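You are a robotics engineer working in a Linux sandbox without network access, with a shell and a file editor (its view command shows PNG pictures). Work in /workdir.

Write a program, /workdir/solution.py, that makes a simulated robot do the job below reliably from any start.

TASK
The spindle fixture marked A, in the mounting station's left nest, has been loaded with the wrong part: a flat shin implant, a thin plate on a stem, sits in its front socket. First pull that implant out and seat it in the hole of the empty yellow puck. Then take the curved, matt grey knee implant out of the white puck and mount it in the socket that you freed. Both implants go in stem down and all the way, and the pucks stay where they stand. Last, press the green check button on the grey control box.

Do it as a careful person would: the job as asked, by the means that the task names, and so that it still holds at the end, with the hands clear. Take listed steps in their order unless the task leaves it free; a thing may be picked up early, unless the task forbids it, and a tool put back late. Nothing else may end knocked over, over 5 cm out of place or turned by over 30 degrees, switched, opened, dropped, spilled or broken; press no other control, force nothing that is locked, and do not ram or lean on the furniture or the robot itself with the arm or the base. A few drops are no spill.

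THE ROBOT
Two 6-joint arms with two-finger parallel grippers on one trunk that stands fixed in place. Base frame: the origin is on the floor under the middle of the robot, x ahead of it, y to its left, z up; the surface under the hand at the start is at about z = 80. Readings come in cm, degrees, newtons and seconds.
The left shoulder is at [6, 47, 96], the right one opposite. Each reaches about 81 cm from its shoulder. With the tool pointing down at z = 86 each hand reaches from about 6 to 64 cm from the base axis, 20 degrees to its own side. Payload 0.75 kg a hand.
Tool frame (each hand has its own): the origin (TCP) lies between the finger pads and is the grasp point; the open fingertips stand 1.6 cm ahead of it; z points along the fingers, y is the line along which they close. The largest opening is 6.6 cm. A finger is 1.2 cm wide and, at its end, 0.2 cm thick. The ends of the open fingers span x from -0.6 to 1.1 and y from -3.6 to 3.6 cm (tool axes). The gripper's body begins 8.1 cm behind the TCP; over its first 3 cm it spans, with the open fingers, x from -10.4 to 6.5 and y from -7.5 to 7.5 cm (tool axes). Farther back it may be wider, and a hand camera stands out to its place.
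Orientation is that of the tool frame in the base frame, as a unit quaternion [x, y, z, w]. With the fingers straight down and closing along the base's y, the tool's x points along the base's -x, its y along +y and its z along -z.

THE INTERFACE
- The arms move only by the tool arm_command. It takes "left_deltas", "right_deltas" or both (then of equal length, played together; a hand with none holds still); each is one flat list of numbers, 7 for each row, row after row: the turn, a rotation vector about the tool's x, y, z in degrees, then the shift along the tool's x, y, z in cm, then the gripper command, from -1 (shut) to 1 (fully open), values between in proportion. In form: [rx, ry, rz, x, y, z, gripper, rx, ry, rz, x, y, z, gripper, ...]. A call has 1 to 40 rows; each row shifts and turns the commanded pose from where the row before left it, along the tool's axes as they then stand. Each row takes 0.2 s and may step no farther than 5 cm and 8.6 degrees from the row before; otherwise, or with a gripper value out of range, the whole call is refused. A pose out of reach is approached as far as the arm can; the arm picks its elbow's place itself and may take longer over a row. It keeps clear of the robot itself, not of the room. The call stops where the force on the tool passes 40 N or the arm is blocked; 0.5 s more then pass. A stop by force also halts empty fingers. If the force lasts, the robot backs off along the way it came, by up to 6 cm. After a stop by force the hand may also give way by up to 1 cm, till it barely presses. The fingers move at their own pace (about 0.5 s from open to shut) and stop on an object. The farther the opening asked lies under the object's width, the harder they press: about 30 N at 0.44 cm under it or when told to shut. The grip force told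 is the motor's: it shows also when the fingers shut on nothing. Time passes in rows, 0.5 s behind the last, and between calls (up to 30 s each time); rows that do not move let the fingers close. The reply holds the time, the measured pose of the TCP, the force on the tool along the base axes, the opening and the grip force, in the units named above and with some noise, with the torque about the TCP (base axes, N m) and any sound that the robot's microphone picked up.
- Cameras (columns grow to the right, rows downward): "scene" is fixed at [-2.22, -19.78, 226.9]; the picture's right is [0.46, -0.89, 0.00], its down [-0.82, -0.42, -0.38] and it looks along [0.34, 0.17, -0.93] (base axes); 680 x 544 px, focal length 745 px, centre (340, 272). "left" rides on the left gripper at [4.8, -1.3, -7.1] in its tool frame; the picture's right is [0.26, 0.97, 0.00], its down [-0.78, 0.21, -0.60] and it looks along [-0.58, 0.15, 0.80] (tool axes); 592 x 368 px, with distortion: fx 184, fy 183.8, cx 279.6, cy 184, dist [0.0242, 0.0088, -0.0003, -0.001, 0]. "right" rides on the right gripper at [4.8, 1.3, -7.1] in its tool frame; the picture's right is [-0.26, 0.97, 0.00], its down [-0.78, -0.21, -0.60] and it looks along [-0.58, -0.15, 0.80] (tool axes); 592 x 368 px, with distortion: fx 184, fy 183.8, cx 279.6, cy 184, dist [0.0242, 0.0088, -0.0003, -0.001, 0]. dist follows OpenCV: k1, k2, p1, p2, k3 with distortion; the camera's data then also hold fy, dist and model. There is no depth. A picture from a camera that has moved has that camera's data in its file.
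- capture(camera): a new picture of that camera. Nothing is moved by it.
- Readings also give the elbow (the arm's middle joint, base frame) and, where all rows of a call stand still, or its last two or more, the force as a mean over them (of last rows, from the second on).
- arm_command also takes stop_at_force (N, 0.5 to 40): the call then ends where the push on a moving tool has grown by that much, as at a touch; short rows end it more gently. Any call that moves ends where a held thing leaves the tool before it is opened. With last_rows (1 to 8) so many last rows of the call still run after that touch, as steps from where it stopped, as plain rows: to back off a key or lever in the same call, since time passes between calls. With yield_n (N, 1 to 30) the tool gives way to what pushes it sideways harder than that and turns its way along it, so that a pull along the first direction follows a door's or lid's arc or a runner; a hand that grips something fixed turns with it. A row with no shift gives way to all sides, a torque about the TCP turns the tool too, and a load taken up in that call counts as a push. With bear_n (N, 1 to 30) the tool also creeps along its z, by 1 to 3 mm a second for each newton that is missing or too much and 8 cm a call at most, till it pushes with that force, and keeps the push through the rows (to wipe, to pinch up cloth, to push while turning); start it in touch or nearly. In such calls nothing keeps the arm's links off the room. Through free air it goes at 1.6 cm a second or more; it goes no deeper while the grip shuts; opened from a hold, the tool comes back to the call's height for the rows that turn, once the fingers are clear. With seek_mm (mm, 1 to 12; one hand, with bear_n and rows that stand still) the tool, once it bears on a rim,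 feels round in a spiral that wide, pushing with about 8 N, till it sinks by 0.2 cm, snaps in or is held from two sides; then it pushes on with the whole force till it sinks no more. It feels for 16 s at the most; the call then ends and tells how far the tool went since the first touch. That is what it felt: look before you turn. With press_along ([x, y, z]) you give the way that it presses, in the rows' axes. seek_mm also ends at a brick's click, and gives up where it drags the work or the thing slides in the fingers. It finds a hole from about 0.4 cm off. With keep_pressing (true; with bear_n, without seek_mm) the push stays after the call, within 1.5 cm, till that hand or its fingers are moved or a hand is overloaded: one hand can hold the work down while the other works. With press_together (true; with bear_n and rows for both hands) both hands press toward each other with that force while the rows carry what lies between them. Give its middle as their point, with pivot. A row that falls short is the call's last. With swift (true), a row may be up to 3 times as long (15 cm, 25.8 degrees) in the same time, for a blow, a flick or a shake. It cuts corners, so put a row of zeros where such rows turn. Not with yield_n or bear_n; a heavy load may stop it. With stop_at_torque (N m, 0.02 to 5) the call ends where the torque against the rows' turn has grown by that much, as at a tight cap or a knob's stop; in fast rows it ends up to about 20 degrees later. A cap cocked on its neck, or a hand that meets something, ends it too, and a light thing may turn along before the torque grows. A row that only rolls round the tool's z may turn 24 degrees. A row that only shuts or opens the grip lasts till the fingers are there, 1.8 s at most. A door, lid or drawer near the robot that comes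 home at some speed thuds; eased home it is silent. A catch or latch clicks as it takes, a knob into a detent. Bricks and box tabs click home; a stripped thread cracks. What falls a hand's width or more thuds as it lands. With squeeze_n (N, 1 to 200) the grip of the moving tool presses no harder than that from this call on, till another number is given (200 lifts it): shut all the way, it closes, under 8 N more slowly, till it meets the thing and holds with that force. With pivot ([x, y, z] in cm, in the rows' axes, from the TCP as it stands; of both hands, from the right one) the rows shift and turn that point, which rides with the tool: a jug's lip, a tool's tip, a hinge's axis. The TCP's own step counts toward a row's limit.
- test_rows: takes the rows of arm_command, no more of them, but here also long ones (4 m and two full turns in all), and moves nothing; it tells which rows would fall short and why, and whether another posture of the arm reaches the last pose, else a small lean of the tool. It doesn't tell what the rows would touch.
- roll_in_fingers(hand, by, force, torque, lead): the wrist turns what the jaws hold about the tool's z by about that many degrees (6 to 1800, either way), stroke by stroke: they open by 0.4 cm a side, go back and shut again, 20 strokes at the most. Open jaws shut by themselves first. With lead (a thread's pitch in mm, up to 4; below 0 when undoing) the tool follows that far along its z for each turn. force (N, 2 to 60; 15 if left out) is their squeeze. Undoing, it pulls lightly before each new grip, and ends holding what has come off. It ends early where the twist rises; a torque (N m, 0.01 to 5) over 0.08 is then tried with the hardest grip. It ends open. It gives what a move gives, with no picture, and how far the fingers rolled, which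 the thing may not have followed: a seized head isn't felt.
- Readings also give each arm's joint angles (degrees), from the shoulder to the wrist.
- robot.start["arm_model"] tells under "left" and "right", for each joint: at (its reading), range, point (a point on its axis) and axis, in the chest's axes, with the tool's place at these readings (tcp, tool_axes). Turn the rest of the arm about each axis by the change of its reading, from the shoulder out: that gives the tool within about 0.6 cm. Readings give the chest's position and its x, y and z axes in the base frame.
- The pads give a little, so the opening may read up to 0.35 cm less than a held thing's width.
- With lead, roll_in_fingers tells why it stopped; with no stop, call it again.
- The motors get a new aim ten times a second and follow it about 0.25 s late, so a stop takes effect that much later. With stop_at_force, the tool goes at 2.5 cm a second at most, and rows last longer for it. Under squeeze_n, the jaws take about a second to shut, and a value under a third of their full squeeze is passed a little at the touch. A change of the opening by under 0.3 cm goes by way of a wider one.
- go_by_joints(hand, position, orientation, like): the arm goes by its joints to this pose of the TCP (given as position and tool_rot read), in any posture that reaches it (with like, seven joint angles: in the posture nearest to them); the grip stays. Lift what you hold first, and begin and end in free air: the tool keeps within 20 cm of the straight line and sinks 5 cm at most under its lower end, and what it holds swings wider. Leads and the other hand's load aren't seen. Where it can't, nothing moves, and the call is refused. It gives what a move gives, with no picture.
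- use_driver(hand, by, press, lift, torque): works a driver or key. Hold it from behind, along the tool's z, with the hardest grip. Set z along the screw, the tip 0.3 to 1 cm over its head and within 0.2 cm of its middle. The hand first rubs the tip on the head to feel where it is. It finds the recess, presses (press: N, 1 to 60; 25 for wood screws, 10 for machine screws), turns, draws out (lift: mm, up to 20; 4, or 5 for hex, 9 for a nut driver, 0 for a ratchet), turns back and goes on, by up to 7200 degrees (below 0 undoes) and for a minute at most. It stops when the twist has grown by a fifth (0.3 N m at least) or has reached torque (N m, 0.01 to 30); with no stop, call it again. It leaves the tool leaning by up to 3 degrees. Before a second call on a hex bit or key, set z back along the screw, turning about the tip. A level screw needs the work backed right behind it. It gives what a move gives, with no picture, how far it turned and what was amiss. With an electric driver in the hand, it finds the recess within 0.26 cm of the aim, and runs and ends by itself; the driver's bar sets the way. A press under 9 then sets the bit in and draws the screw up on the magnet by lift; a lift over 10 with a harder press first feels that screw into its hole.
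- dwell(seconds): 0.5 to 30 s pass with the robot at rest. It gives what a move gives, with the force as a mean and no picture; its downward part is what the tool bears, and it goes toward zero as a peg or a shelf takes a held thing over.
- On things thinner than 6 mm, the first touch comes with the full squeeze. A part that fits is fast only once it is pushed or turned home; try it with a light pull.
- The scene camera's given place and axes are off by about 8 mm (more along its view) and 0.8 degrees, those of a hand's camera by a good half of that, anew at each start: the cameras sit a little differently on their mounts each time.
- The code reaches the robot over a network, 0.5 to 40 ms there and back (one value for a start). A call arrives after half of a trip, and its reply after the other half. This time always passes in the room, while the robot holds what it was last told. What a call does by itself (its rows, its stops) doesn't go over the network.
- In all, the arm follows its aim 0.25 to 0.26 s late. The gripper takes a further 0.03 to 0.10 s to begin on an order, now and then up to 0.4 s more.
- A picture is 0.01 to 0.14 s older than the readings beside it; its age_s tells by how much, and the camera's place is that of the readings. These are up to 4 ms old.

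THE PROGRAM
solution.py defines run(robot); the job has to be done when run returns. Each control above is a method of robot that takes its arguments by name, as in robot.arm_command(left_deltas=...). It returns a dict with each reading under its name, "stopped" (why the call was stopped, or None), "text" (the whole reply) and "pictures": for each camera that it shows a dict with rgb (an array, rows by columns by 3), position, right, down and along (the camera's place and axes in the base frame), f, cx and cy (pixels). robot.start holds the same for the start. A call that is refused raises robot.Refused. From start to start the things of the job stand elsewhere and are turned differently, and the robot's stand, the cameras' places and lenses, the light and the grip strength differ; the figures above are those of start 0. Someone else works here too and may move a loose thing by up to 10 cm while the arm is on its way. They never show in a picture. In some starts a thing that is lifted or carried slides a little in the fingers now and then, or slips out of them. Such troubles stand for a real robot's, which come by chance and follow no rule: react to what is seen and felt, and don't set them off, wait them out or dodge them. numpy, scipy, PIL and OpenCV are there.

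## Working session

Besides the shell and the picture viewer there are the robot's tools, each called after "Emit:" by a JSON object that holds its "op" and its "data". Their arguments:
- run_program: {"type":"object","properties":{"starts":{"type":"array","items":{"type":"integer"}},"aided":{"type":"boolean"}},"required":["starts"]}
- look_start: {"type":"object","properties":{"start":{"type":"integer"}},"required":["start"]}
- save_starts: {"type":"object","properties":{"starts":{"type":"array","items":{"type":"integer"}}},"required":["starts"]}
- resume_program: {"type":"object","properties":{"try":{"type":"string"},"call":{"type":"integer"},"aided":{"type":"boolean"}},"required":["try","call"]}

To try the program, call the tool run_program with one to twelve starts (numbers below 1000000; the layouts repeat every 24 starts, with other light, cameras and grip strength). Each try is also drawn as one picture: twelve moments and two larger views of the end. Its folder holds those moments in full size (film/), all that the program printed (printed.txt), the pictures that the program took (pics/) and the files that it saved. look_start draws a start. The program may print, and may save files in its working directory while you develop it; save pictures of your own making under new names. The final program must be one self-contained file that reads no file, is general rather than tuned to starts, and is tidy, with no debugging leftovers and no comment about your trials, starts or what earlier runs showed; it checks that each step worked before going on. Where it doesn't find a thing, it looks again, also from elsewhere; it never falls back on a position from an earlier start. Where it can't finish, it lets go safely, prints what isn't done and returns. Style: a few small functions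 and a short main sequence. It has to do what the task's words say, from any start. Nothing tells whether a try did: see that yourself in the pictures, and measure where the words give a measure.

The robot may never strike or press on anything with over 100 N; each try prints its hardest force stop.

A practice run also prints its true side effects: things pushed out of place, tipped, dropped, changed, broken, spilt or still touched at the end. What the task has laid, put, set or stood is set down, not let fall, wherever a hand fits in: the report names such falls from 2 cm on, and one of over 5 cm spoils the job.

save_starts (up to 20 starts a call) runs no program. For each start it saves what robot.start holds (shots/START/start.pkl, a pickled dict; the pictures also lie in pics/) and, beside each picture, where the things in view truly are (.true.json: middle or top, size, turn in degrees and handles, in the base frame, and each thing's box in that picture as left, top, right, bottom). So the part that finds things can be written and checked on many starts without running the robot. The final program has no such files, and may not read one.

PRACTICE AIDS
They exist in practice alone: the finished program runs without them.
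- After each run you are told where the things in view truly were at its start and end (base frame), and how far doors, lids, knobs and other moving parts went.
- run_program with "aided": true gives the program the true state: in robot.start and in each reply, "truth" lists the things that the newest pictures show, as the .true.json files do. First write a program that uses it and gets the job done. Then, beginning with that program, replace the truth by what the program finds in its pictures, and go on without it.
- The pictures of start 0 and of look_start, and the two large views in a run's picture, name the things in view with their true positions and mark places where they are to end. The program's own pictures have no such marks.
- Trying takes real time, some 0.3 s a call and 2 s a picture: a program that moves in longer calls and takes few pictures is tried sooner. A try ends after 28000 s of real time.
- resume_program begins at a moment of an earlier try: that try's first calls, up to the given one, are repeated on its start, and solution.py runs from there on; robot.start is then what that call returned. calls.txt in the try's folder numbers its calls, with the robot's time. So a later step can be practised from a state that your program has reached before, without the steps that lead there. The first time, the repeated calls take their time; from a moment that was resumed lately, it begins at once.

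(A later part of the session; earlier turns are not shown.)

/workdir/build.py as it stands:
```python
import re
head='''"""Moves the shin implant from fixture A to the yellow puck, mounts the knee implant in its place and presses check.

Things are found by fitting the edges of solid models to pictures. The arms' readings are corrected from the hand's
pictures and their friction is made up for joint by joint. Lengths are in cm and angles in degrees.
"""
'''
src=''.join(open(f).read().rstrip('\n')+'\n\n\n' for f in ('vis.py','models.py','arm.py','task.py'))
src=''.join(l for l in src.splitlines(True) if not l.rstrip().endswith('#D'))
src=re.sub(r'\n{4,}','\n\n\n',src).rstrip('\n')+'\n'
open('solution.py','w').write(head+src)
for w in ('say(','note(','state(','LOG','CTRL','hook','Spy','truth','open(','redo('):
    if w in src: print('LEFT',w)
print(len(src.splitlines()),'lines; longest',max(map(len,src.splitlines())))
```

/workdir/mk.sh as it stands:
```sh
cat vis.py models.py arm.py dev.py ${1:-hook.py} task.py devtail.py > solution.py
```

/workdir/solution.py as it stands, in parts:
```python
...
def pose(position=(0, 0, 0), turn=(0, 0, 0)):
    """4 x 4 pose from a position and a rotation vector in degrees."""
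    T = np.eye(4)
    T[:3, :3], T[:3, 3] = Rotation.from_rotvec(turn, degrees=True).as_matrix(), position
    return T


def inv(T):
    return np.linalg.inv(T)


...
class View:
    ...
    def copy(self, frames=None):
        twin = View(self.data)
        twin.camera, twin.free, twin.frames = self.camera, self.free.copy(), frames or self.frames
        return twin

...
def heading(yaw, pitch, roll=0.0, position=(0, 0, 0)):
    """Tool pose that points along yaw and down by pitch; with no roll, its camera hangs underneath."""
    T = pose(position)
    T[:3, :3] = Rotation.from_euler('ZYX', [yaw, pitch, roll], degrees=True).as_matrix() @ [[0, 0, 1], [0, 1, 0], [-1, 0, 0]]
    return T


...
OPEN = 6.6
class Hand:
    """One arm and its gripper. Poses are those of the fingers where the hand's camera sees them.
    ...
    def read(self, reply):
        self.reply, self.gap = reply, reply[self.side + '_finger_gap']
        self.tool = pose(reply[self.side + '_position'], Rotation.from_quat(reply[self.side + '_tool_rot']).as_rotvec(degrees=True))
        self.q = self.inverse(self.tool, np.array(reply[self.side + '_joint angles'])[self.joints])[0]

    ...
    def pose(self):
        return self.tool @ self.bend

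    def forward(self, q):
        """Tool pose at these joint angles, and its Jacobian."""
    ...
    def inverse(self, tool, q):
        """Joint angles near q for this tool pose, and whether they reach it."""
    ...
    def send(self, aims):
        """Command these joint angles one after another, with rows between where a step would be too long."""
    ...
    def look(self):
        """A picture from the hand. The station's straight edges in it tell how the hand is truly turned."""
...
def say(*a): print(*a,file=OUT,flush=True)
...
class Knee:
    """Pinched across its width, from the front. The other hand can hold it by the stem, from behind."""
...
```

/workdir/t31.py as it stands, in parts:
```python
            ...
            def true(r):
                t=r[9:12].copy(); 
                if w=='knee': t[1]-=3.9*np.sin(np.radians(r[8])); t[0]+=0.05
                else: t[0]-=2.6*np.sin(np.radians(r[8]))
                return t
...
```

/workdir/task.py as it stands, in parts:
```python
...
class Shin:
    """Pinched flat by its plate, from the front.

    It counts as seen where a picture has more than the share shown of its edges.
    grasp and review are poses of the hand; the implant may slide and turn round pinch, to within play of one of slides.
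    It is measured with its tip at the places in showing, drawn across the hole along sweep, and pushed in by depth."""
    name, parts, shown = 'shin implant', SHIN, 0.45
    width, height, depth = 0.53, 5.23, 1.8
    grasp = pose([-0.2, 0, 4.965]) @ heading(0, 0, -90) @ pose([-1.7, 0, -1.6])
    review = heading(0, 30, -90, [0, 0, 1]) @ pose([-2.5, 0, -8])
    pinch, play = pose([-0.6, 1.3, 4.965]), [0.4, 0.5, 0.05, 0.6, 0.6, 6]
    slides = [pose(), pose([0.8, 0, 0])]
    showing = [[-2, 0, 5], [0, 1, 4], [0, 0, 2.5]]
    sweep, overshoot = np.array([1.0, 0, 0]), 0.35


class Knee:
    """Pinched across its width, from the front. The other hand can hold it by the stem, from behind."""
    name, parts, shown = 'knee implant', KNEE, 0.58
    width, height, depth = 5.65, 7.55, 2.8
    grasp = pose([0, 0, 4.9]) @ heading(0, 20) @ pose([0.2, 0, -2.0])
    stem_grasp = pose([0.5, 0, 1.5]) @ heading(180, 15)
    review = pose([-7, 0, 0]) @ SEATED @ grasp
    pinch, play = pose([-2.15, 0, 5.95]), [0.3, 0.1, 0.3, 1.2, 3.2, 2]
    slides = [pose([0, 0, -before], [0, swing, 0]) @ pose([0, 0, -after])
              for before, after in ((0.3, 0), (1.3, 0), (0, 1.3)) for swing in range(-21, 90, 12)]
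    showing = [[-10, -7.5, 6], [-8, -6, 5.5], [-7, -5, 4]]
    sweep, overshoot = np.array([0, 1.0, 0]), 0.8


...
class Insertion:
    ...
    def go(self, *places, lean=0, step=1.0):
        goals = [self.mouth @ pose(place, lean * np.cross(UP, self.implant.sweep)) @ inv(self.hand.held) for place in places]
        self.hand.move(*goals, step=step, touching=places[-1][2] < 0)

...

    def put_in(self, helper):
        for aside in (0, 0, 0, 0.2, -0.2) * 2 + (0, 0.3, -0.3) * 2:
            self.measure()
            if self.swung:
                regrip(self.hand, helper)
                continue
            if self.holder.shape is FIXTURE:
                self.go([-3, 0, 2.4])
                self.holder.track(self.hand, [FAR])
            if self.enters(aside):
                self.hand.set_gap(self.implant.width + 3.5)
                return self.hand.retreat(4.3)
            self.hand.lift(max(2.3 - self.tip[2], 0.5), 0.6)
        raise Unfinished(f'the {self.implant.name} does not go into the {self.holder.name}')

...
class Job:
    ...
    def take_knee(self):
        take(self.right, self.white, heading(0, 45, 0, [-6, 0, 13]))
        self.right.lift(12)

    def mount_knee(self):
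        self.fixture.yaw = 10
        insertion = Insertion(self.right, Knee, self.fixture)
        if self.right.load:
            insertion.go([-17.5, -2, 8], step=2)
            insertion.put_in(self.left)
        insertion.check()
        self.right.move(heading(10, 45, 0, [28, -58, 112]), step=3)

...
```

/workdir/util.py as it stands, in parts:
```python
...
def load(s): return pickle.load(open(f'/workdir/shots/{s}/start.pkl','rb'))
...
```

```bash
cd /workdir && python - <<'E'
s=open('task.py').read()
for a,b in [
 ("heading(0, 45, 0, [-6, 0, 13])","heading(0, 55, 0, [-6, 0, 11.5])"),
 ("    showing = [[-2, 0, 5], [0, 1, 4], [0, 0, 2.5]]","    entry, showing = [-3, 0, 8], [[-2.5, 0, 4.5], [0, 1, 4], [0, 0, 2.5]]"),
 ("    showing = [[-10, -7.5, 6], [-8, -6, 5.5], [-7, -5, 4]]","    entry, showing = [-17.5, -2, 8], [[-10, -7.5, 6], [-8, -6, 5.5], [-7, -5, 4]]"),
 ("            insertion.go([-17.5, -2, 8], step=2)\n",""),
 ("    def put_in(self, helper):\n","    def put_in(self, helper):\n        self.go(self.implant.entry, step=2)\n        self.hand.look()\n"),
 ]:
    assert a in s,a
    s=s.replace(a,b)
open('task.py','w').write(s)
E
python build.py; awk 'length>120{n++} END{print n}' solution.py; sed -n '/^def lay_down/,$p' solution.py | head -5
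cat > hook_slip.py <<'E'
def hook(job, steps):
    """let each implant slip back into its hole once, early in the lift"""
    done=set(); look=Hand.look
    def slipping(self):
        if self.load and self.load not in done:
            done.add(self.load); say('INDUCED slip',self.load.name)
            self.opening=min(2*(self.load.width+2.1)/OPEN-1,1); self.send([self.aim]*5)
        return look(self)
    Hand.look=slipping
    return steps
E
sh mk.sh hook_slip.py && python -c "import solution"; rm -f dev.txt
```

```text
958 lines; longest 153
30
def lay_down(hand, pucks):
    """Lay what the hand holds on the table, well away from the pucks."""
    taken = [puck.pose[:2, 3] for puck in pucks if puck.pose is not None]
    free = [(38, y) for y in range(-60, 30, 5) if all(np.linalg.norm(place - (38, y)) > 13 for place in taken)]
    place = min(free, key=lambda place: abs(place[1] - hand.pose[1, 3]))
```

Emit:
{"op": "run_program", "data": {"starts": [48,50,38,52], "aided": true}}

```text
start 48: the program ran to its end; ended at 242 s after 155 calls; force stops 0; side effects: none; picture: runs/040_start48/film.png
truly, at the start (base frame, cm): flat shin implant middle [69.4, -19.0, 105.6], turned -90.0 degrees; yellow puck socket top [42.9, -35.6, 82.0], turned 23.0 degrees; matt knee implant middle [44.0, -11.0, 85.9], turned -90.0 degrees; check button middle [61.7, 35.0, 86.8], slid to -0.0 (shut 0.0, open 0.5); carrier puck middle [42.9, -35.6, 82.3], turned 23.0 degrees; emergency stop button middle [62.7, 52.8, 88.7], slid to 0.0 (shut 0.0, open 0.9); nest selector switch middle [62.0, 46.5, 87.1], turned to -40.0 degrees (shut -40.0, open 40.0); turn button middle [61.7, 40.5, 86.8], slid to -0.0 (shut 0.0, open 0.5)
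truly, at the end (base frame, cm): flat shin implant middle [43.1, -35.6, 84.6], turned -120.0 degrees; yellow puck socket top [43.2, -35.7, 82.0], turned 23.0 degrees; matt knee implant middle [69.4, -19.0, 106.9], turned -82.0 degrees; check button middle [61.7, 35.0, 86.8], slid to -0.0 (shut 0.0, open 0.5); carrier puck middle [43.2, -35.7, 82.3], turned 23.0 degrees; emergency stop button middle [62.7, 52.8, 88.7], slid to 0.0 (shut 0.0, open 0.9); nest selector switch middle [62.0, 46.5, 87.1], turned to -40.0 degrees (shut -40.0, open 40.0); turn button middle [61.7, 40.5, 86.8], slid to -0.0 (shut 0.0, open 0.5)
truly, parts that move: check button slides from 0 (shut) to 5 (open) mm: -0 at the start, -0 to 5 on the way, -0 at the end; emergency stop button slides from 0 (shut) to 9 (open) mm: 0 at the start, 0 to 0 on the way, 0 at the end; nest selector switch turns from -40 (shut) to 40 (open) degrees: -40 at the start, -40 to -40 on the way, -40 at the end; turn button slides from 0 (shut) to 5 (open) mm: -0 at the start, -0 to -0 on the way, -0 at the end; left turning nest turns from 0 (shut) to 360 (open) degrees: -0 at the start, -0.1 to -0 on the way, -0.1 at the end; right turning nest turns from 0 (shut) to 360 (open) degrees: 0 at the start, 0 to 0 on the way, 0 at the end; hold-down plate slides from 0 (shut) to 80 (open) mm: -0 at the start, -0 to -0 on the way, -0 at the end; middle table drawer slides from 0 (shut) to 380 (open) mm: 0 at the start, 0 to 0 on the way, 0 at the end

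start 50: the program ran to its end; ended at 243 s after 155 calls; force stops 0; side effects: none; picture: runs/040_start50/film.png
truly, at the start (base frame, cm): flat shin implant middle [69.4, -19.0, 105.6], turned -90.0 degrees; yellow puck socket top [40.8, -34.3, 82.0], turned -157.0 degrees; matt knee implant middle [44.0, -11.0, 85.9], turned -90.0 degrees; fixture A socket 1 top [69.5, -19.0, 103.0], turned -90.0 degrees; check button middle [61.7, 35.0, 86.8], slid to -0.0 (shut 0.0, open 0.5); carrier puck middle [40.8, -34.3, 82.3], turned -157.0 degrees; emergency stop button middle [62.7, 52.8, 88.7], slid to 0.0 (shut 0.0, open 0.9); nest selector switch middle [62.0, 46.5, 87.1], turned to -40.0 degrees (shut -40.0, open 40.0); turn button middle [61.7, 40.5, 86.8], slid to -0.0 (shut 0.0, open 0.5)
truly, at the end (base frame, cm): flat shin implant middle [41.0, -34.2, 84.6], turned -117.0 degrees; matt knee implant middle [69.5, -19.0, 106.9], turned -80.0 degrees; check button middle [61.7, 35.0, 86.8], slid to -0.0 (shut 0.0, open 0.5); carrier puck middle [41.1, -34.4, 82.3], turned -157.0 degrees; emergency stop button middle [62.7, 52.8, 88.7], slid to 0.0 (shut 0.0, open 0.9); nest selector switch middle [62.0, 46.5, 87.1], turned to -40.0 degrees (shut -40.0, open 40.0); turn button middle [61.7, 40.5, 86.8], slid to -0.0 (shut 0.0, open 0.5)
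truly, parts that move: check button slides from 0 (shut) to 5 (open) mm: -0 at the start, -0 to 5 on the way, -0 at the end; emergency stop button slides from 0 (shut) to 9 (open) mm: 0 at the start, 0 to 0 on the way, 0 at the end; nest selector switch turns from -40 (shut) to 40 (open) degrees: -40 at the start, -40 to -40 on the way, -40 at the end; turn button slides from 0 (shut) to 5 (open) mm: -0 at the start, -0 to -0 on the way, -0 at the end; left turning nest turns from 0 (shut) to 360 (open) degrees: -0 at the start, -0 to -0 on the way, -0 at the end; right turning nest turns from 0 (shut) to 360 (open) degrees: 0 at the start, 0 to 0 on the way, 0 at the end; hold-down plate slides from 0 (shut) to 80 (open) mm: -0 at the start, -0 to -0 on the way, -0 at the end; middle table drawer slides from 0 (shut) to 380 (open) mm: 0 at the start, 0 to 0 on the way, 0 at the end

start 38: the program ran to its end; ended at 326 s after 195 calls; force stops 10, the hardest at 40 N; side effects: none; picture: runs/040_start38/film.png
truly, at the start (base frame, cm): flat shin implant middle [74.4, -24.0, 105.6], turned -90.0 degrees; yellow puck socket top [41.9, -40.0, 82.0], turned -118.0 degrees; matt knee implant middle [49.0, -16.0, 85.9], turned -90.0 degrees; check button middle [66.7, 30.0, 86.8], slid to -0.0 (shut 0.0, open 0.5); carrier puck middle [41.9, -40.0, 82.3], turned -118.0 degrees
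truly, at the end (base frame, cm): flat shin implant middle [41.7, -40.0, 84.6], turned -108.0 degrees; matt knee implant middle [74.5, -24.0, 106.9], turned -80.0 degrees; check button middle [66.7, 30.0, 86.8], slid to -0.0 (shut 0.0, open 0.5); carrier puck middle [41.8, -40.1, 82.3], turned -118.0 degrees
truly, parts that move: check button slides from 0 (shut) to 5 (open) mm: -0 at the start, -0 to 5 on the way, -0 at the end; left turning nest turns from 0 (shut) to 360 (open) degrees: -0 at the start, -0 to 0.1 on the way, 0 at the end; right turning nest turns from 0 (shut) to 360 (open) degrees: 0 at the start, 0 to 0 on the way, 0 at the end; middle table drawer slides from 0 (shut) to 380 (open) mm: 0 at the start, 0 to 0 on the way, 0 at the end; hold-down plate slides from 0 (shut) to 80 (open) mm: -0 at the start, -0 to -0 on the way, -0 at the end; main switch turns from 0 (shut) to 90 (open) degrees: 90 at the start, 90 to 90 on the way, 90 at the end; left table drawer slides from 0 (shut) to 380 (open) mm: 0 at the start, 0 to 0 on the way, 0 at the end; turn button slides from 0 (shut) to 5 (open) mm: -0 at the start, -0 to -0 on the way, -0 at the end

start 52: the program ran to its end; ended at 247 s after 172 calls; force stops 0; side effects: none; picture: runs/040_start52/film.png
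truly, at the start (base frame, cm): flat shin implant middle [69.4, -19.0, 105.6], turned -90.0 degrees; yellow puck socket top [34.4, -26.9, 82.0], turned 111.0 degrees; matt knee implant middle [44.0, -11.0, 85.9], turned -90.0 degrees; check button middle [61.7, 35.0, 86.8], slid to -0.0 (shut 0.0, open 0.5); carrier puck middle [34.4, -26.9, 82.3], turned 111.0 degrees; emergency stop button middle [62.7, 52.8, 88.7], slid to 0.0 (shut 0.0, open 0.9); nest selector switch middle [62.0, 46.5, 87.1], turned to -40.0 degrees (shut -40.0, open 40.0); turn button middle [61.7, 40.5, 86.8], slid to -0.0 (shut 0.0, open 0.5)
truly, at the end (base frame, cm): flat shin implant middle [34.5, -26.7, 84.6], turned -112.0 degrees; matt knee implant middle [69.5, -19.0, 106.9], turned -79.0 degrees; check button middle [61.7, 35.0, 86.8], slid to -0.0 (shut 0.0, open 0.5); carrier puck middle [34.6, -26.8, 82.3], turned 111.0 degrees; emergency stop button middle [62.7, 52.8, 88.7], slid to 0.0 (shut 0.0, open 0.9); catch tray middle [60.5, -52.0, 80.7], turned -90.0 degrees; nest selector switch middle [62.0, 46.5, 87.1], turned to -40.0 degrees (shut -40.0, open 40.0); turn button middle [61.7, 40.5, 86.8], slid to -0.0 (shut 0.0, open 0.5)
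truly, parts that move: check button slides from 0 (shut) to 5 (open) mm: -0 at the start, -0 to 5 on the way, -0 at the end; emergency stop button slides from 0 (shut) to 9 (open) mm: 0 at the start, 0 to 0 on the way, 0 at the end; nest selector switch turns from -40 (shut) to 40 (open) degrees: -40 at the start, -40 to -40 on the way, -40 at the end; turn button slides from 0 (shut) to 5 (open) mm: -0 at the start, -0 to -0 on the way, -0 at the end; left turning nest turns from 0 (shut) to 360 (open) degrees: -0 at the start, -0 to -0 on the way, -0 at the end; right turning nest turns from 0 (shut) to 360 (open) degrees: 0 at the start, 0 to 0 on the way, 0 at the end; middle table drawer slides from 0 (shut) to 380 (open) mm: 0 at the start, 0 to 0 on the way, 0 at the end; hold-down plate slides from 0 (shut) to 80 (open) mm: -0 at the start, -0 to -0 on the way, -0 at the end
```

```bash
cd /workdir && grep -E "INDUCED|LOST|!!|UNFIN|REGRIP|SLID|^approach|^lift|^put|MEAS" runs/040_start38/dev.txt | sed 's/  */ /g' | cut -c1-210 | head -75; for d in runs/040_*; do grep "fit .* white puck" $d/dev.txt | head -1 | awk '{printf "%s ", $NF}'; grep "fit .* yellow puck" $d/dev.txt | head -1 | awk '{printf "%s; ", $NF}'; done
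```

```text
approach 6 # 11 t 19.3 [ 67. -21.9 107.6] [-0.01 0.01 -0.12 -0.11 0.3 0.66] F [-17 -11 -2] gap 2.61 q [ 31 30 82 -124 38 36]
approach 3.2 # 13 t 21.1 [ 69.8 -21.9 107.5] [-0. 0.02 -0.21 -0.17 0.39 0.5 ] F [-20 -11 -1] gap 2.61 q [ 30 35 74 -121 35 32]
approach 1.5 # 15 t 23.0 [ 71.5 -21.9 107.6] [-0.01 0.04 -0.1 -0.23 0.03 0.05] F [-18 -8 0] gap 2.61 q [ 29 38 68 -119 34 29]
approach 0 # 17 t 24.7 [ 73. -21.8 107.7] [ 0.05 0.15 -0.05 -0.03 -0.13 0.16] F [-24 -11 0] gap 2.61 q [ 28 41 63 -116 32 26]
INDUCED slip shin implant
lift # 21 t 30.5 [ 73.2 -21.8 108.9] [ 0.07 -0.01 -0.34 -0.02 0.18 -0.06] F [-1 0 -8] gap 2.62 q [ 28 41 61 -112 31 21]
LOST the shin implant does not come out of the fixture
approach 6 # 33 t 56.0 [ 67. -22.1 107.6] [-0.02 -0.19 -0.14 -0.46 0.21 0.22] F [-18 -11 -1] gap 2.62 q [ 31 30 82 -124 39 36]
approach 3.2 # 35 t 57.7 [ 69.8 -21.9 107.5] [-0.02 0.02 -0.08 -0.11 0.29 0.03] F [-21 -9 0] gap 2.62 q [ 30 35 74 -121 36 32]
approach 1.5 # 37 t 59.9 [ 71.5 -21.8 107.6] [-0.07 0.06 -0.01 -0.1 0.21 0.05] F [-21 -10 -1] gap 2.62 q [ 29 38 68 -119 34 29]
approach 0 # 39 t 62.1 [ 73. -21.8 107.6] [-0.02 0.03 -0.03 -0.05 0.16 0.1 ] F [-23 -11 0] gap 2.62 q [ 28 41 63 -116 32 26]
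lift # 42 t 66.1 [ 72.8 -20.5 108.2] [ 0.15 0.25 -0.92 -0.13 0.6 0.33] F [ -4 -1 -10] gap 0.58 q [ 29 41 61 -113 31 23]
lift # 44 t 68.0 [ 72.7 -20.8 110.9] [ 0.06 -0.05 -0.24 0.08 0.24 0.15] F [ -3 0 -10] gap 0.59 q [ 29 40 59 -108 29 17]
lift # 46 t 69.5 [ 72.8 -20.8 112.6] [ 0.12 -0.03 -0.08 0.1 -0.03 0.1 ] F [-2 -1 -9] gap 0.59 q [ 29 39 56 -103 29 11]
MEASURE shin implant [ 0.01 -0.95 0.08] [-1.2 -0.5 -3. ] tip [-0.01 -1.09 0.12] 0.52 0.58
put [-0.35 0. 1.5 ] tip [-0.36 0.26 1.81] [ 1.5 12.4 0.7] # 58 t 85.6 [ 42.6 -36.7 91.5] F [ 7 9 -12] gap 0.58 q [ 45 16 139 -104 72 66]
SLID shin implant [ 0.14 -0.43 0.02] [-0.5 0.9 13.3] 0.63
put [-0.35 0. 0.6 ] tip [-0.4 -0.15 0.18] [-0.8 12.6 -0.5] # 60 t 90.4 [ 43. -36.5 89.6] F [ -7 -10 4] gap 0.58 q [ 46 26 127 -88 80 58]
put [ 0.35 0. -0.6 ] tip [ 0.18 -0.02 -0.56] [-0. 12.2 -0.1] # 62 t 93.9 [ 43.5 -36.8 88.8] F [-9 -5 5] gap 0.58 q [ 45 28 126 -90 80 60]
put [-0. -0. -0.9] tip [ 0.06 -0.06 -0.91] [-1.2 -0. -0.7] # 64 t 97.7 [ 42.5 -36.3 88.2] F [ -6 -10 8] gap 0.58 q [ 48 37 125 -93 92 70]
put [-0. -0. -1.8] tip [ 0.11 -0.12 -1.73] [-0.3 -0.1 -0.3] # 66 t 99.4 [ 42.4 -36.4 87.4] F [1 1 6] gap 0.58 q [ 48 38 125 -93 92 72]
approach 6 # 77 t 120.9 [ 41.3 -16.4 88.8] [-0.29 -0.53 -0.55 -0.69 0.54 -1.91] F [3 5 5] gap 6.57 q [ 62 25 120 -101 59 140]
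approach 3.2 # 79 t 122.8 [ 44.2 -15.9 88.2] [-0.03 -0.21 -0.12 -0.12 0.2 0.61] F [ -9 -10 5] gap 6.57 q [ 58 28 117 -107 56 141]
approach 1.5 # 81 t 124.6 [ 45.7 -15.6 87.7] [-0.15 0.07 -0.1 -0.24 -0.39 0.25] F [ -9 -12 6] gap 6.57 q [ 56 30 114 -108 56 141]
approach 0 # 83 t 126.5 [ 47.2 -15.7 87.2] [-0.08 -0.06 -0.01 -0.04 -0.01 0.34] F [ -9 -10 6] gap 6.57 q [ 54 32 112 -109 54 141]
INDUCED slip knee implant
lift # 87 t 132.3 [ 47.4 -15.5 89. ] [0.09 0.22 0.21 0.17 0.06 0.4 ] F [ 2 5 -8] gap 6.6 q [ 54 29 112 -107 53 138]
LOST the knee implant does not come out of the white puck
approach 6 # 98 t 159.4 [ 41.3 -15.8 89.1] [-0.34 -0.46 -0.16 -1.19 0.89 -1.5 ] F [4 4 6] gap 6.6 q [ 63 27 116 -96 62 136]
approach 3.2 # 100 t 161.7 [ 44.2 -15.6 88.3] [-0.07 -0.09 0.04 -0.28 -0.08 -0.67] F [ -8 -11 6] gap 6.6 q [ 59 30 114 -101 59 138]
approach 1.5 # 102 t 163.4 [ 45.9 -15.7 87.7] [ 0.04 -0.13 -0.02 0.09 -0.1 -0.47] F [ -8 -10 5] gap 6.6 q [ 57 31 112 -104 57 139]
approach 0 # 104 t 165.2 [ 47.3 -15.6 87.2] [ 0.05 -0.03 -0.02 0.1 0.01 0.62] F [ -9 -11 6] gap 6.6 q [ 55 33 110 -106 55 139]
lift # 107 t 170.3 [ 47.3 -15.5 88.2] [-0.02 0.01 -0.54 -0.31 0.52 -0.04] F [ -1 -1 -13] gap 5.56 q [ 55 31 110 -104 55 137]
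lift # 109 t 172.2 [ 47.4 -15.5 90.6] [ 0.04 0.06 -0.11 -0.01 0.1 0. ] F [ 4 5 -12] gap 5.56 q [ 55 28 110 -102 54 133]
lift # 111 t 173.7 [ 47.4 -15.6 92. ] [ 0.02 -0.01 -0.23 -0.05 0.03 -0.08] F [ 3 4 -12] gap 5.55 q [ 55 26 110 -101 54 131]
MEASURE knee implant [-0.48 0.03 -0.12] [-0.8 -4.2 0.2] tip [-0.05 -0.03 0.05] 0.81 5.56
put [ 0. -0.35 1.5 ] tip [ 0.13 -0.34 1.28] [-12.2 0.2 0.1] # 124 t 194.6 [ 73.3 -22.9 112.1] F [-32 -17 -14] gap 5.56 q [ 25 42 36 -30 42 16]
 !! 125 arm_command ['stopped in row 5 (right hand): the force on the tool passed its limit at 40 N (the readings are from after the stop); the commanded pose is now the measured one']
 !! 126 arm_command ['stopped in row 3 (right hand): the force on the tool passed its limit at 40 N (the readings are from after the stop); the commanded pose is now the measured one']
 !! 127 arm_command ['stopped in row 3 (right hand): the force on the tool passed its limit at 40 N (the readings are from after the stop); the commanded pose is now the measured one']
LOST the right arm is blocked
 !! 129 arm_command ['stopped in row 4 (right hand): the force on the tool passed its limit at 40 N (the readings are from after the stop); the commanded pose is now the measured one']
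 !! 130 arm_command ['stopped in row 4 (right hand): the force on the tool passed its limit at 40 N (the readings are from after the stop); the commanded pose is now the measured one']
MEASURE knee implant [-0.46 0.01 -0.12] [-0.7 -3.7 1.3] tip [-0.08 -0.01 0.03] 0.82 5.56
put [ 0. -0.35 1.5 ] tip [ 0.2 -0.3 1.61] [-12. -0.1 0.1] # 147 t 234.0 [ 73.3 -22.8 112.4] F [-32 -17 -14] gap 5.56 q [ 25 43 36 -32 41 18]
 !! 148 arm_command ['stopped in row 6 (right hand): the force on the tool passed its limit at 40 N (the readings are from after the stop); the commanded pose is now the measured one']
 !! 149 arm_command ['stopped in row 6 (right hand): the force on the tool passed its limit at 40 N (the readings are from after the stop); the commanded pose is now the measured one']
 !! 150 arm_command ['stopped in row 6 (right hand): the force on the tool passed its limit at 40 N (the readings are from after the stop); the commanded pose is now the measured one']
LOST the right arm is blocked
 !! 152 arm_command ['stopped in row 5 (right hand): the force on the tool passed its limit at 40 N (the readings are from after the stop); the commanded pose is now the measured one']
 !! 153 arm_command ['stopped in row 5 (right hand): the force on the tool passed its limit at 40 N (the readings are from after the stop); the commanded pose is now the measured one']
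MEASURE knee implant [-0.44 0.02 -0.1 ] [-0.7 -4. 1.1] tip [-0.03 -0.01 0.06] 0.82 5.56
put [ 0. -0.35 1.5 ] tip [-0.07 -0.35 1.4 ] [-12.2 0.2 0.2] # 170 t 279.2 [ 73.1 -22.9 112.2] F [-32 -18 -14] gap 5.56 q [ 25 42 37 -32 41 18]
put [ 0. -0.35 0.6 ] tip [ 0.11 -0.28 1.06] [-11.6 -0.3 -0.4] # 172 t 281.7 [ 73.2 -22.9 111.8] F [27 13 6] gap 5.56 q [ 25 42 39 -33 40 20]
put [ 0. 0.8 -0.6] tip [ 0.13 -0.07 -0.68] [-12.6 0.1 -0.4] # 174 t 286.6 [ 73.2 -22.5 110. ] F [-30 -20 -10] gap 5.55 q [ 26 42 41 -37 38 23]
put [-0. -0. -0.9] tip [ 0.29 0.05 -1.91] [-0.2 0.5 -0. ] # 176 t 291.1 [ 73.6 -23.6 109.1] F [35 17 4] gap 5.55 q [ 23 40 46 -25 33 24]
put [-0. -0. -2.8] tip [ 0.28 0.01 -2.43] [-0.1 -0.6 -0. ] # 178 t 293.0 [ 73.5 -23.6 108.4] F [32 14 6] gap 5.55 q [ 23 39 50 -28 29 27]
 !! 193 arm_command ['heard: click']
0.8 0.88; 0.7 0.84; 0.81 0.86; 0.82 0.86; 
```

```bash
cd /workdir && python build.py >/dev/null && cat > t33.py <<'E'
import pickle, solution as S
from solution import *
class R: start=pickle.load(open('shots/0/start.pkl','rb'))
h=Hand(R,'right')
def worst(q):
    T,J=h.forward(q); J=J.copy(); J[:3]/=np.radians(1)*100
    A=np.linalg.inv(J.T)[:3]; tau=np.array([.5,2.0,1.0,.1,.1,.1])
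    return max(np.linalg.norm(A@(tau*s)) for s in product((1,-1),repeat=6))
for sock in ((74.5,-24),(69.5,-24),(69.5,-19),(69.5,-14)):
  print(sock)
  for yaw in (10,15,20):
    for sign in (1,-1):
        row=[]
        for swing in (-7,0,13):
            held=inv(Knee.grasp)@Knee.pinch@pose(turn=[0,swing,0])@inv(Knee.pinch)
            out=[]
            for z,lean in ((1.5,12*sign),(2.3,0),(-2.6,0)):
                g=pose([*sock,105.6],[0,0,yaw])@pose([0,0,z],[-lean,0,0])@inv(held)
                q,ok=h.inverse(g,np.array([28,38,50,-35,35,30.]))
                out.append(f"{q[2]:.0f}/{q[4]:.0f}/{worst(q):.0f}{'' if ok else '!'}")
            row.append(' '.join(out))
        print('  yaw',yaw,'sign',sign,' | '.join(row))
E
python t33.py; grep -l "passed its limit" runs/0[23]*/dev.txt runs/040*/dev.txt; python - <<'E'
import glob,json
for s in range(24):
    for f in glob.glob(f'/workdir/shots/{s}/pics/*scene.true.json'):
        t=json.load(open(f)); t=t if isinstance(t,list) else t.get('things',t)
        print(s,[[round(v,1) for v in x['centre'][:2]] for x in t if x['name']=='flat shin implant'],end='; ')
E
```

```text
(74.5, -24)
  yaw 10 sign 1 37/44/32 38/42/30 51/31/21 | 49/31/22 50/28/22 59/20/18 | 62/15/18 62/12/19 69/13/17
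  yaw 10 sign -1 45/35/24 38/42/30 51/31/21 | 54/22/19 50/28/22 59/20/18 | 65/9/19 62/12/19 69/13/17
  yaw 15 sign 1 41/39/27 40/40/28 52/29/20 | 52/26/20 51/25/20 61/16/17 | 64/8/20 63/5/23 70/8/17
  yaw 15 sign -1 44/36/24 40/40/28 52/29/20 | 54/22/19 51/25/20 61/16/17 | 65/2/40 63/5/23 70/8/17
  yaw 20 sign 1 44/36/25 40/39/28 53/28/20 | 54/23/19 51/25/20 61/16/17 | 65/1/50 64/3/27 70/-7/16
  yaw 20 sign -1 42/38/26 40/39/28 53/28/20 | 53/24/20 51/25/20 61/16/17 | 65/5/23 64/3/27 70/-7/16
(69.5, -24)
  yaw 10 sign 1 60/37/17 61/33/17 70/25/15 | 68/27/15 69/23/15 76/17/14 | 79/18/14 79/15/14 84/19/13
  yaw 10 sign -1 66/27/15 61/33/17 70/25/15 | 73/16/15 69/23/15 76/17/14 | 81/12/14 79/15/14 84/19/13
  yaw 15 sign 1 63/32/16 63/31/16 71/22/14 | 71/21/15 70/19/15 78/11/15 | 80/12/14 80/8/16 85/14/13
  yaw 15 sign -1 66/27/15 63/31/16 71/22/14 | 73/15/14 70/19/15 78/11/15 | 82/7/15 80/8/16 85/14/13
  yaw 20 sign 1 65/29/16 63/30/16 72/21/14 | 72/17/15 70/17/14 78/9/13 | 81/7/15 80/-4/14 86/13/12!
  yaw 20 sign -1 65/29/16 63/30/16 72/21/14 | 72/17/15 70/17/14 78/9/13 | 81/-7/15 80/-4/14 86/13/12!
(69.5, -19)
  yaw 10 sign 1 49/43/22 52/39/20 62/31/17 | 59/33/18 60/29/17 69/23/16 | 70/23/15 71/20/15 77/21/14
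  yaw 10 sign -1 58/31/18 52/39/20 62/31/17 | 65/21/16 60/29/17 69/23/16 | 74/17/15 71/20/15 77/21/14
  yaw 15 sign 1 53/38/20 54/35/19 64/26/16 | 62/27/17 62/24/17 70/17/15 | 73/16/15 73/13/16 79/16/14
  yaw 15 sign -1 59/30/17 54/35/19 64/26/16 | 66/18/16 62/24/17 70/17/15 | 75/10/16 73/13/16 79/16/14
  yaw 20 sign 1 56/34/19 55/33/19 65/24/16 | 64/22/16 63/21/16 71/12/15 | 75/10/16 74/6/19 80/12/14
  yaw 20 sign -1 58/30/17 55/33/19 65/24/16 | 66/17/15 63/21/16 71/12/15 | 76/5/17 74/6/19 80/12/14
(69.5, -14)
  yaw 10 sign 1 29/53/45 36/47/32 50/37/21 | 45/40/25 48/36/23 58/29/18 | 59/28/18 61/25/18 67/25/16
  yaw 10 sign -1 47/37/23 36/47/32 50/37/21 | 55/27/19 48/36/23 58/29/18 | 65/21/17 61/25/18 67/25/16
  yaw 15 sign 1 37/46/31 40/42/28 53/33/20 | 50/34/22 51/30/21 61/23/18 | 63/21/17 64/18/18 70/19/16
  yaw 15 sign -1 48/35/22 40/42/28 53/33/20 | 57/23/18 51/30/21 61/23/18 | 67/14/17 64/18/18 70/19/16
  yaw 20 sign 1 43/41/26 43/39/25 55/29/19 | 53/28/20 54/26/20 63/18/17 | 66/14/18 65/11/18 72/13/16
  yaw 20 sign -1 49/34/21 43/39/25 55/29/19 | 58/21/18 54/26/20 63/18/17 | 68/7/19 65/11/18 72/13/16
runs/021_start18/dev.txt
runs/022_start18/dev.txt
runs/040_start38/dev.txt
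0 [[69.4, -19.0]]; 1 [[69.4, -19.0]]; 2 [[69.4, -19.0]]; 3 [[69.4, -19.0]]; 4 [[69.4, -19.0]]; 5 [[69.4, -19.0]]; 6 [[69.4, -19.0]]; 7 [[69.4, -19.0]]; 8 [[69.4, -19.0]]; 9 [[69.4, -19.0]]; 10 [[69.4, -19.0]]; 11 [[69.4, -14.0]]; 12 [[69.3, -24.0]]; 13 [[69.4, -19.0]]; 14 [[74.4, -24.0]]; 15 [[69.4, -19.0]]; 16 [[69.4, -19.0]]; 17 [[69.4, -19.0]]; 18 [[69.4, -14.0]]; 19 [[69.4, -19.0]]; 20 [[69.4, -19.0]]; 21 [[69.4, -24.0]]; 22 [[74.4, -24.0]]; 23 [[69.4, -19.0]]; 
```

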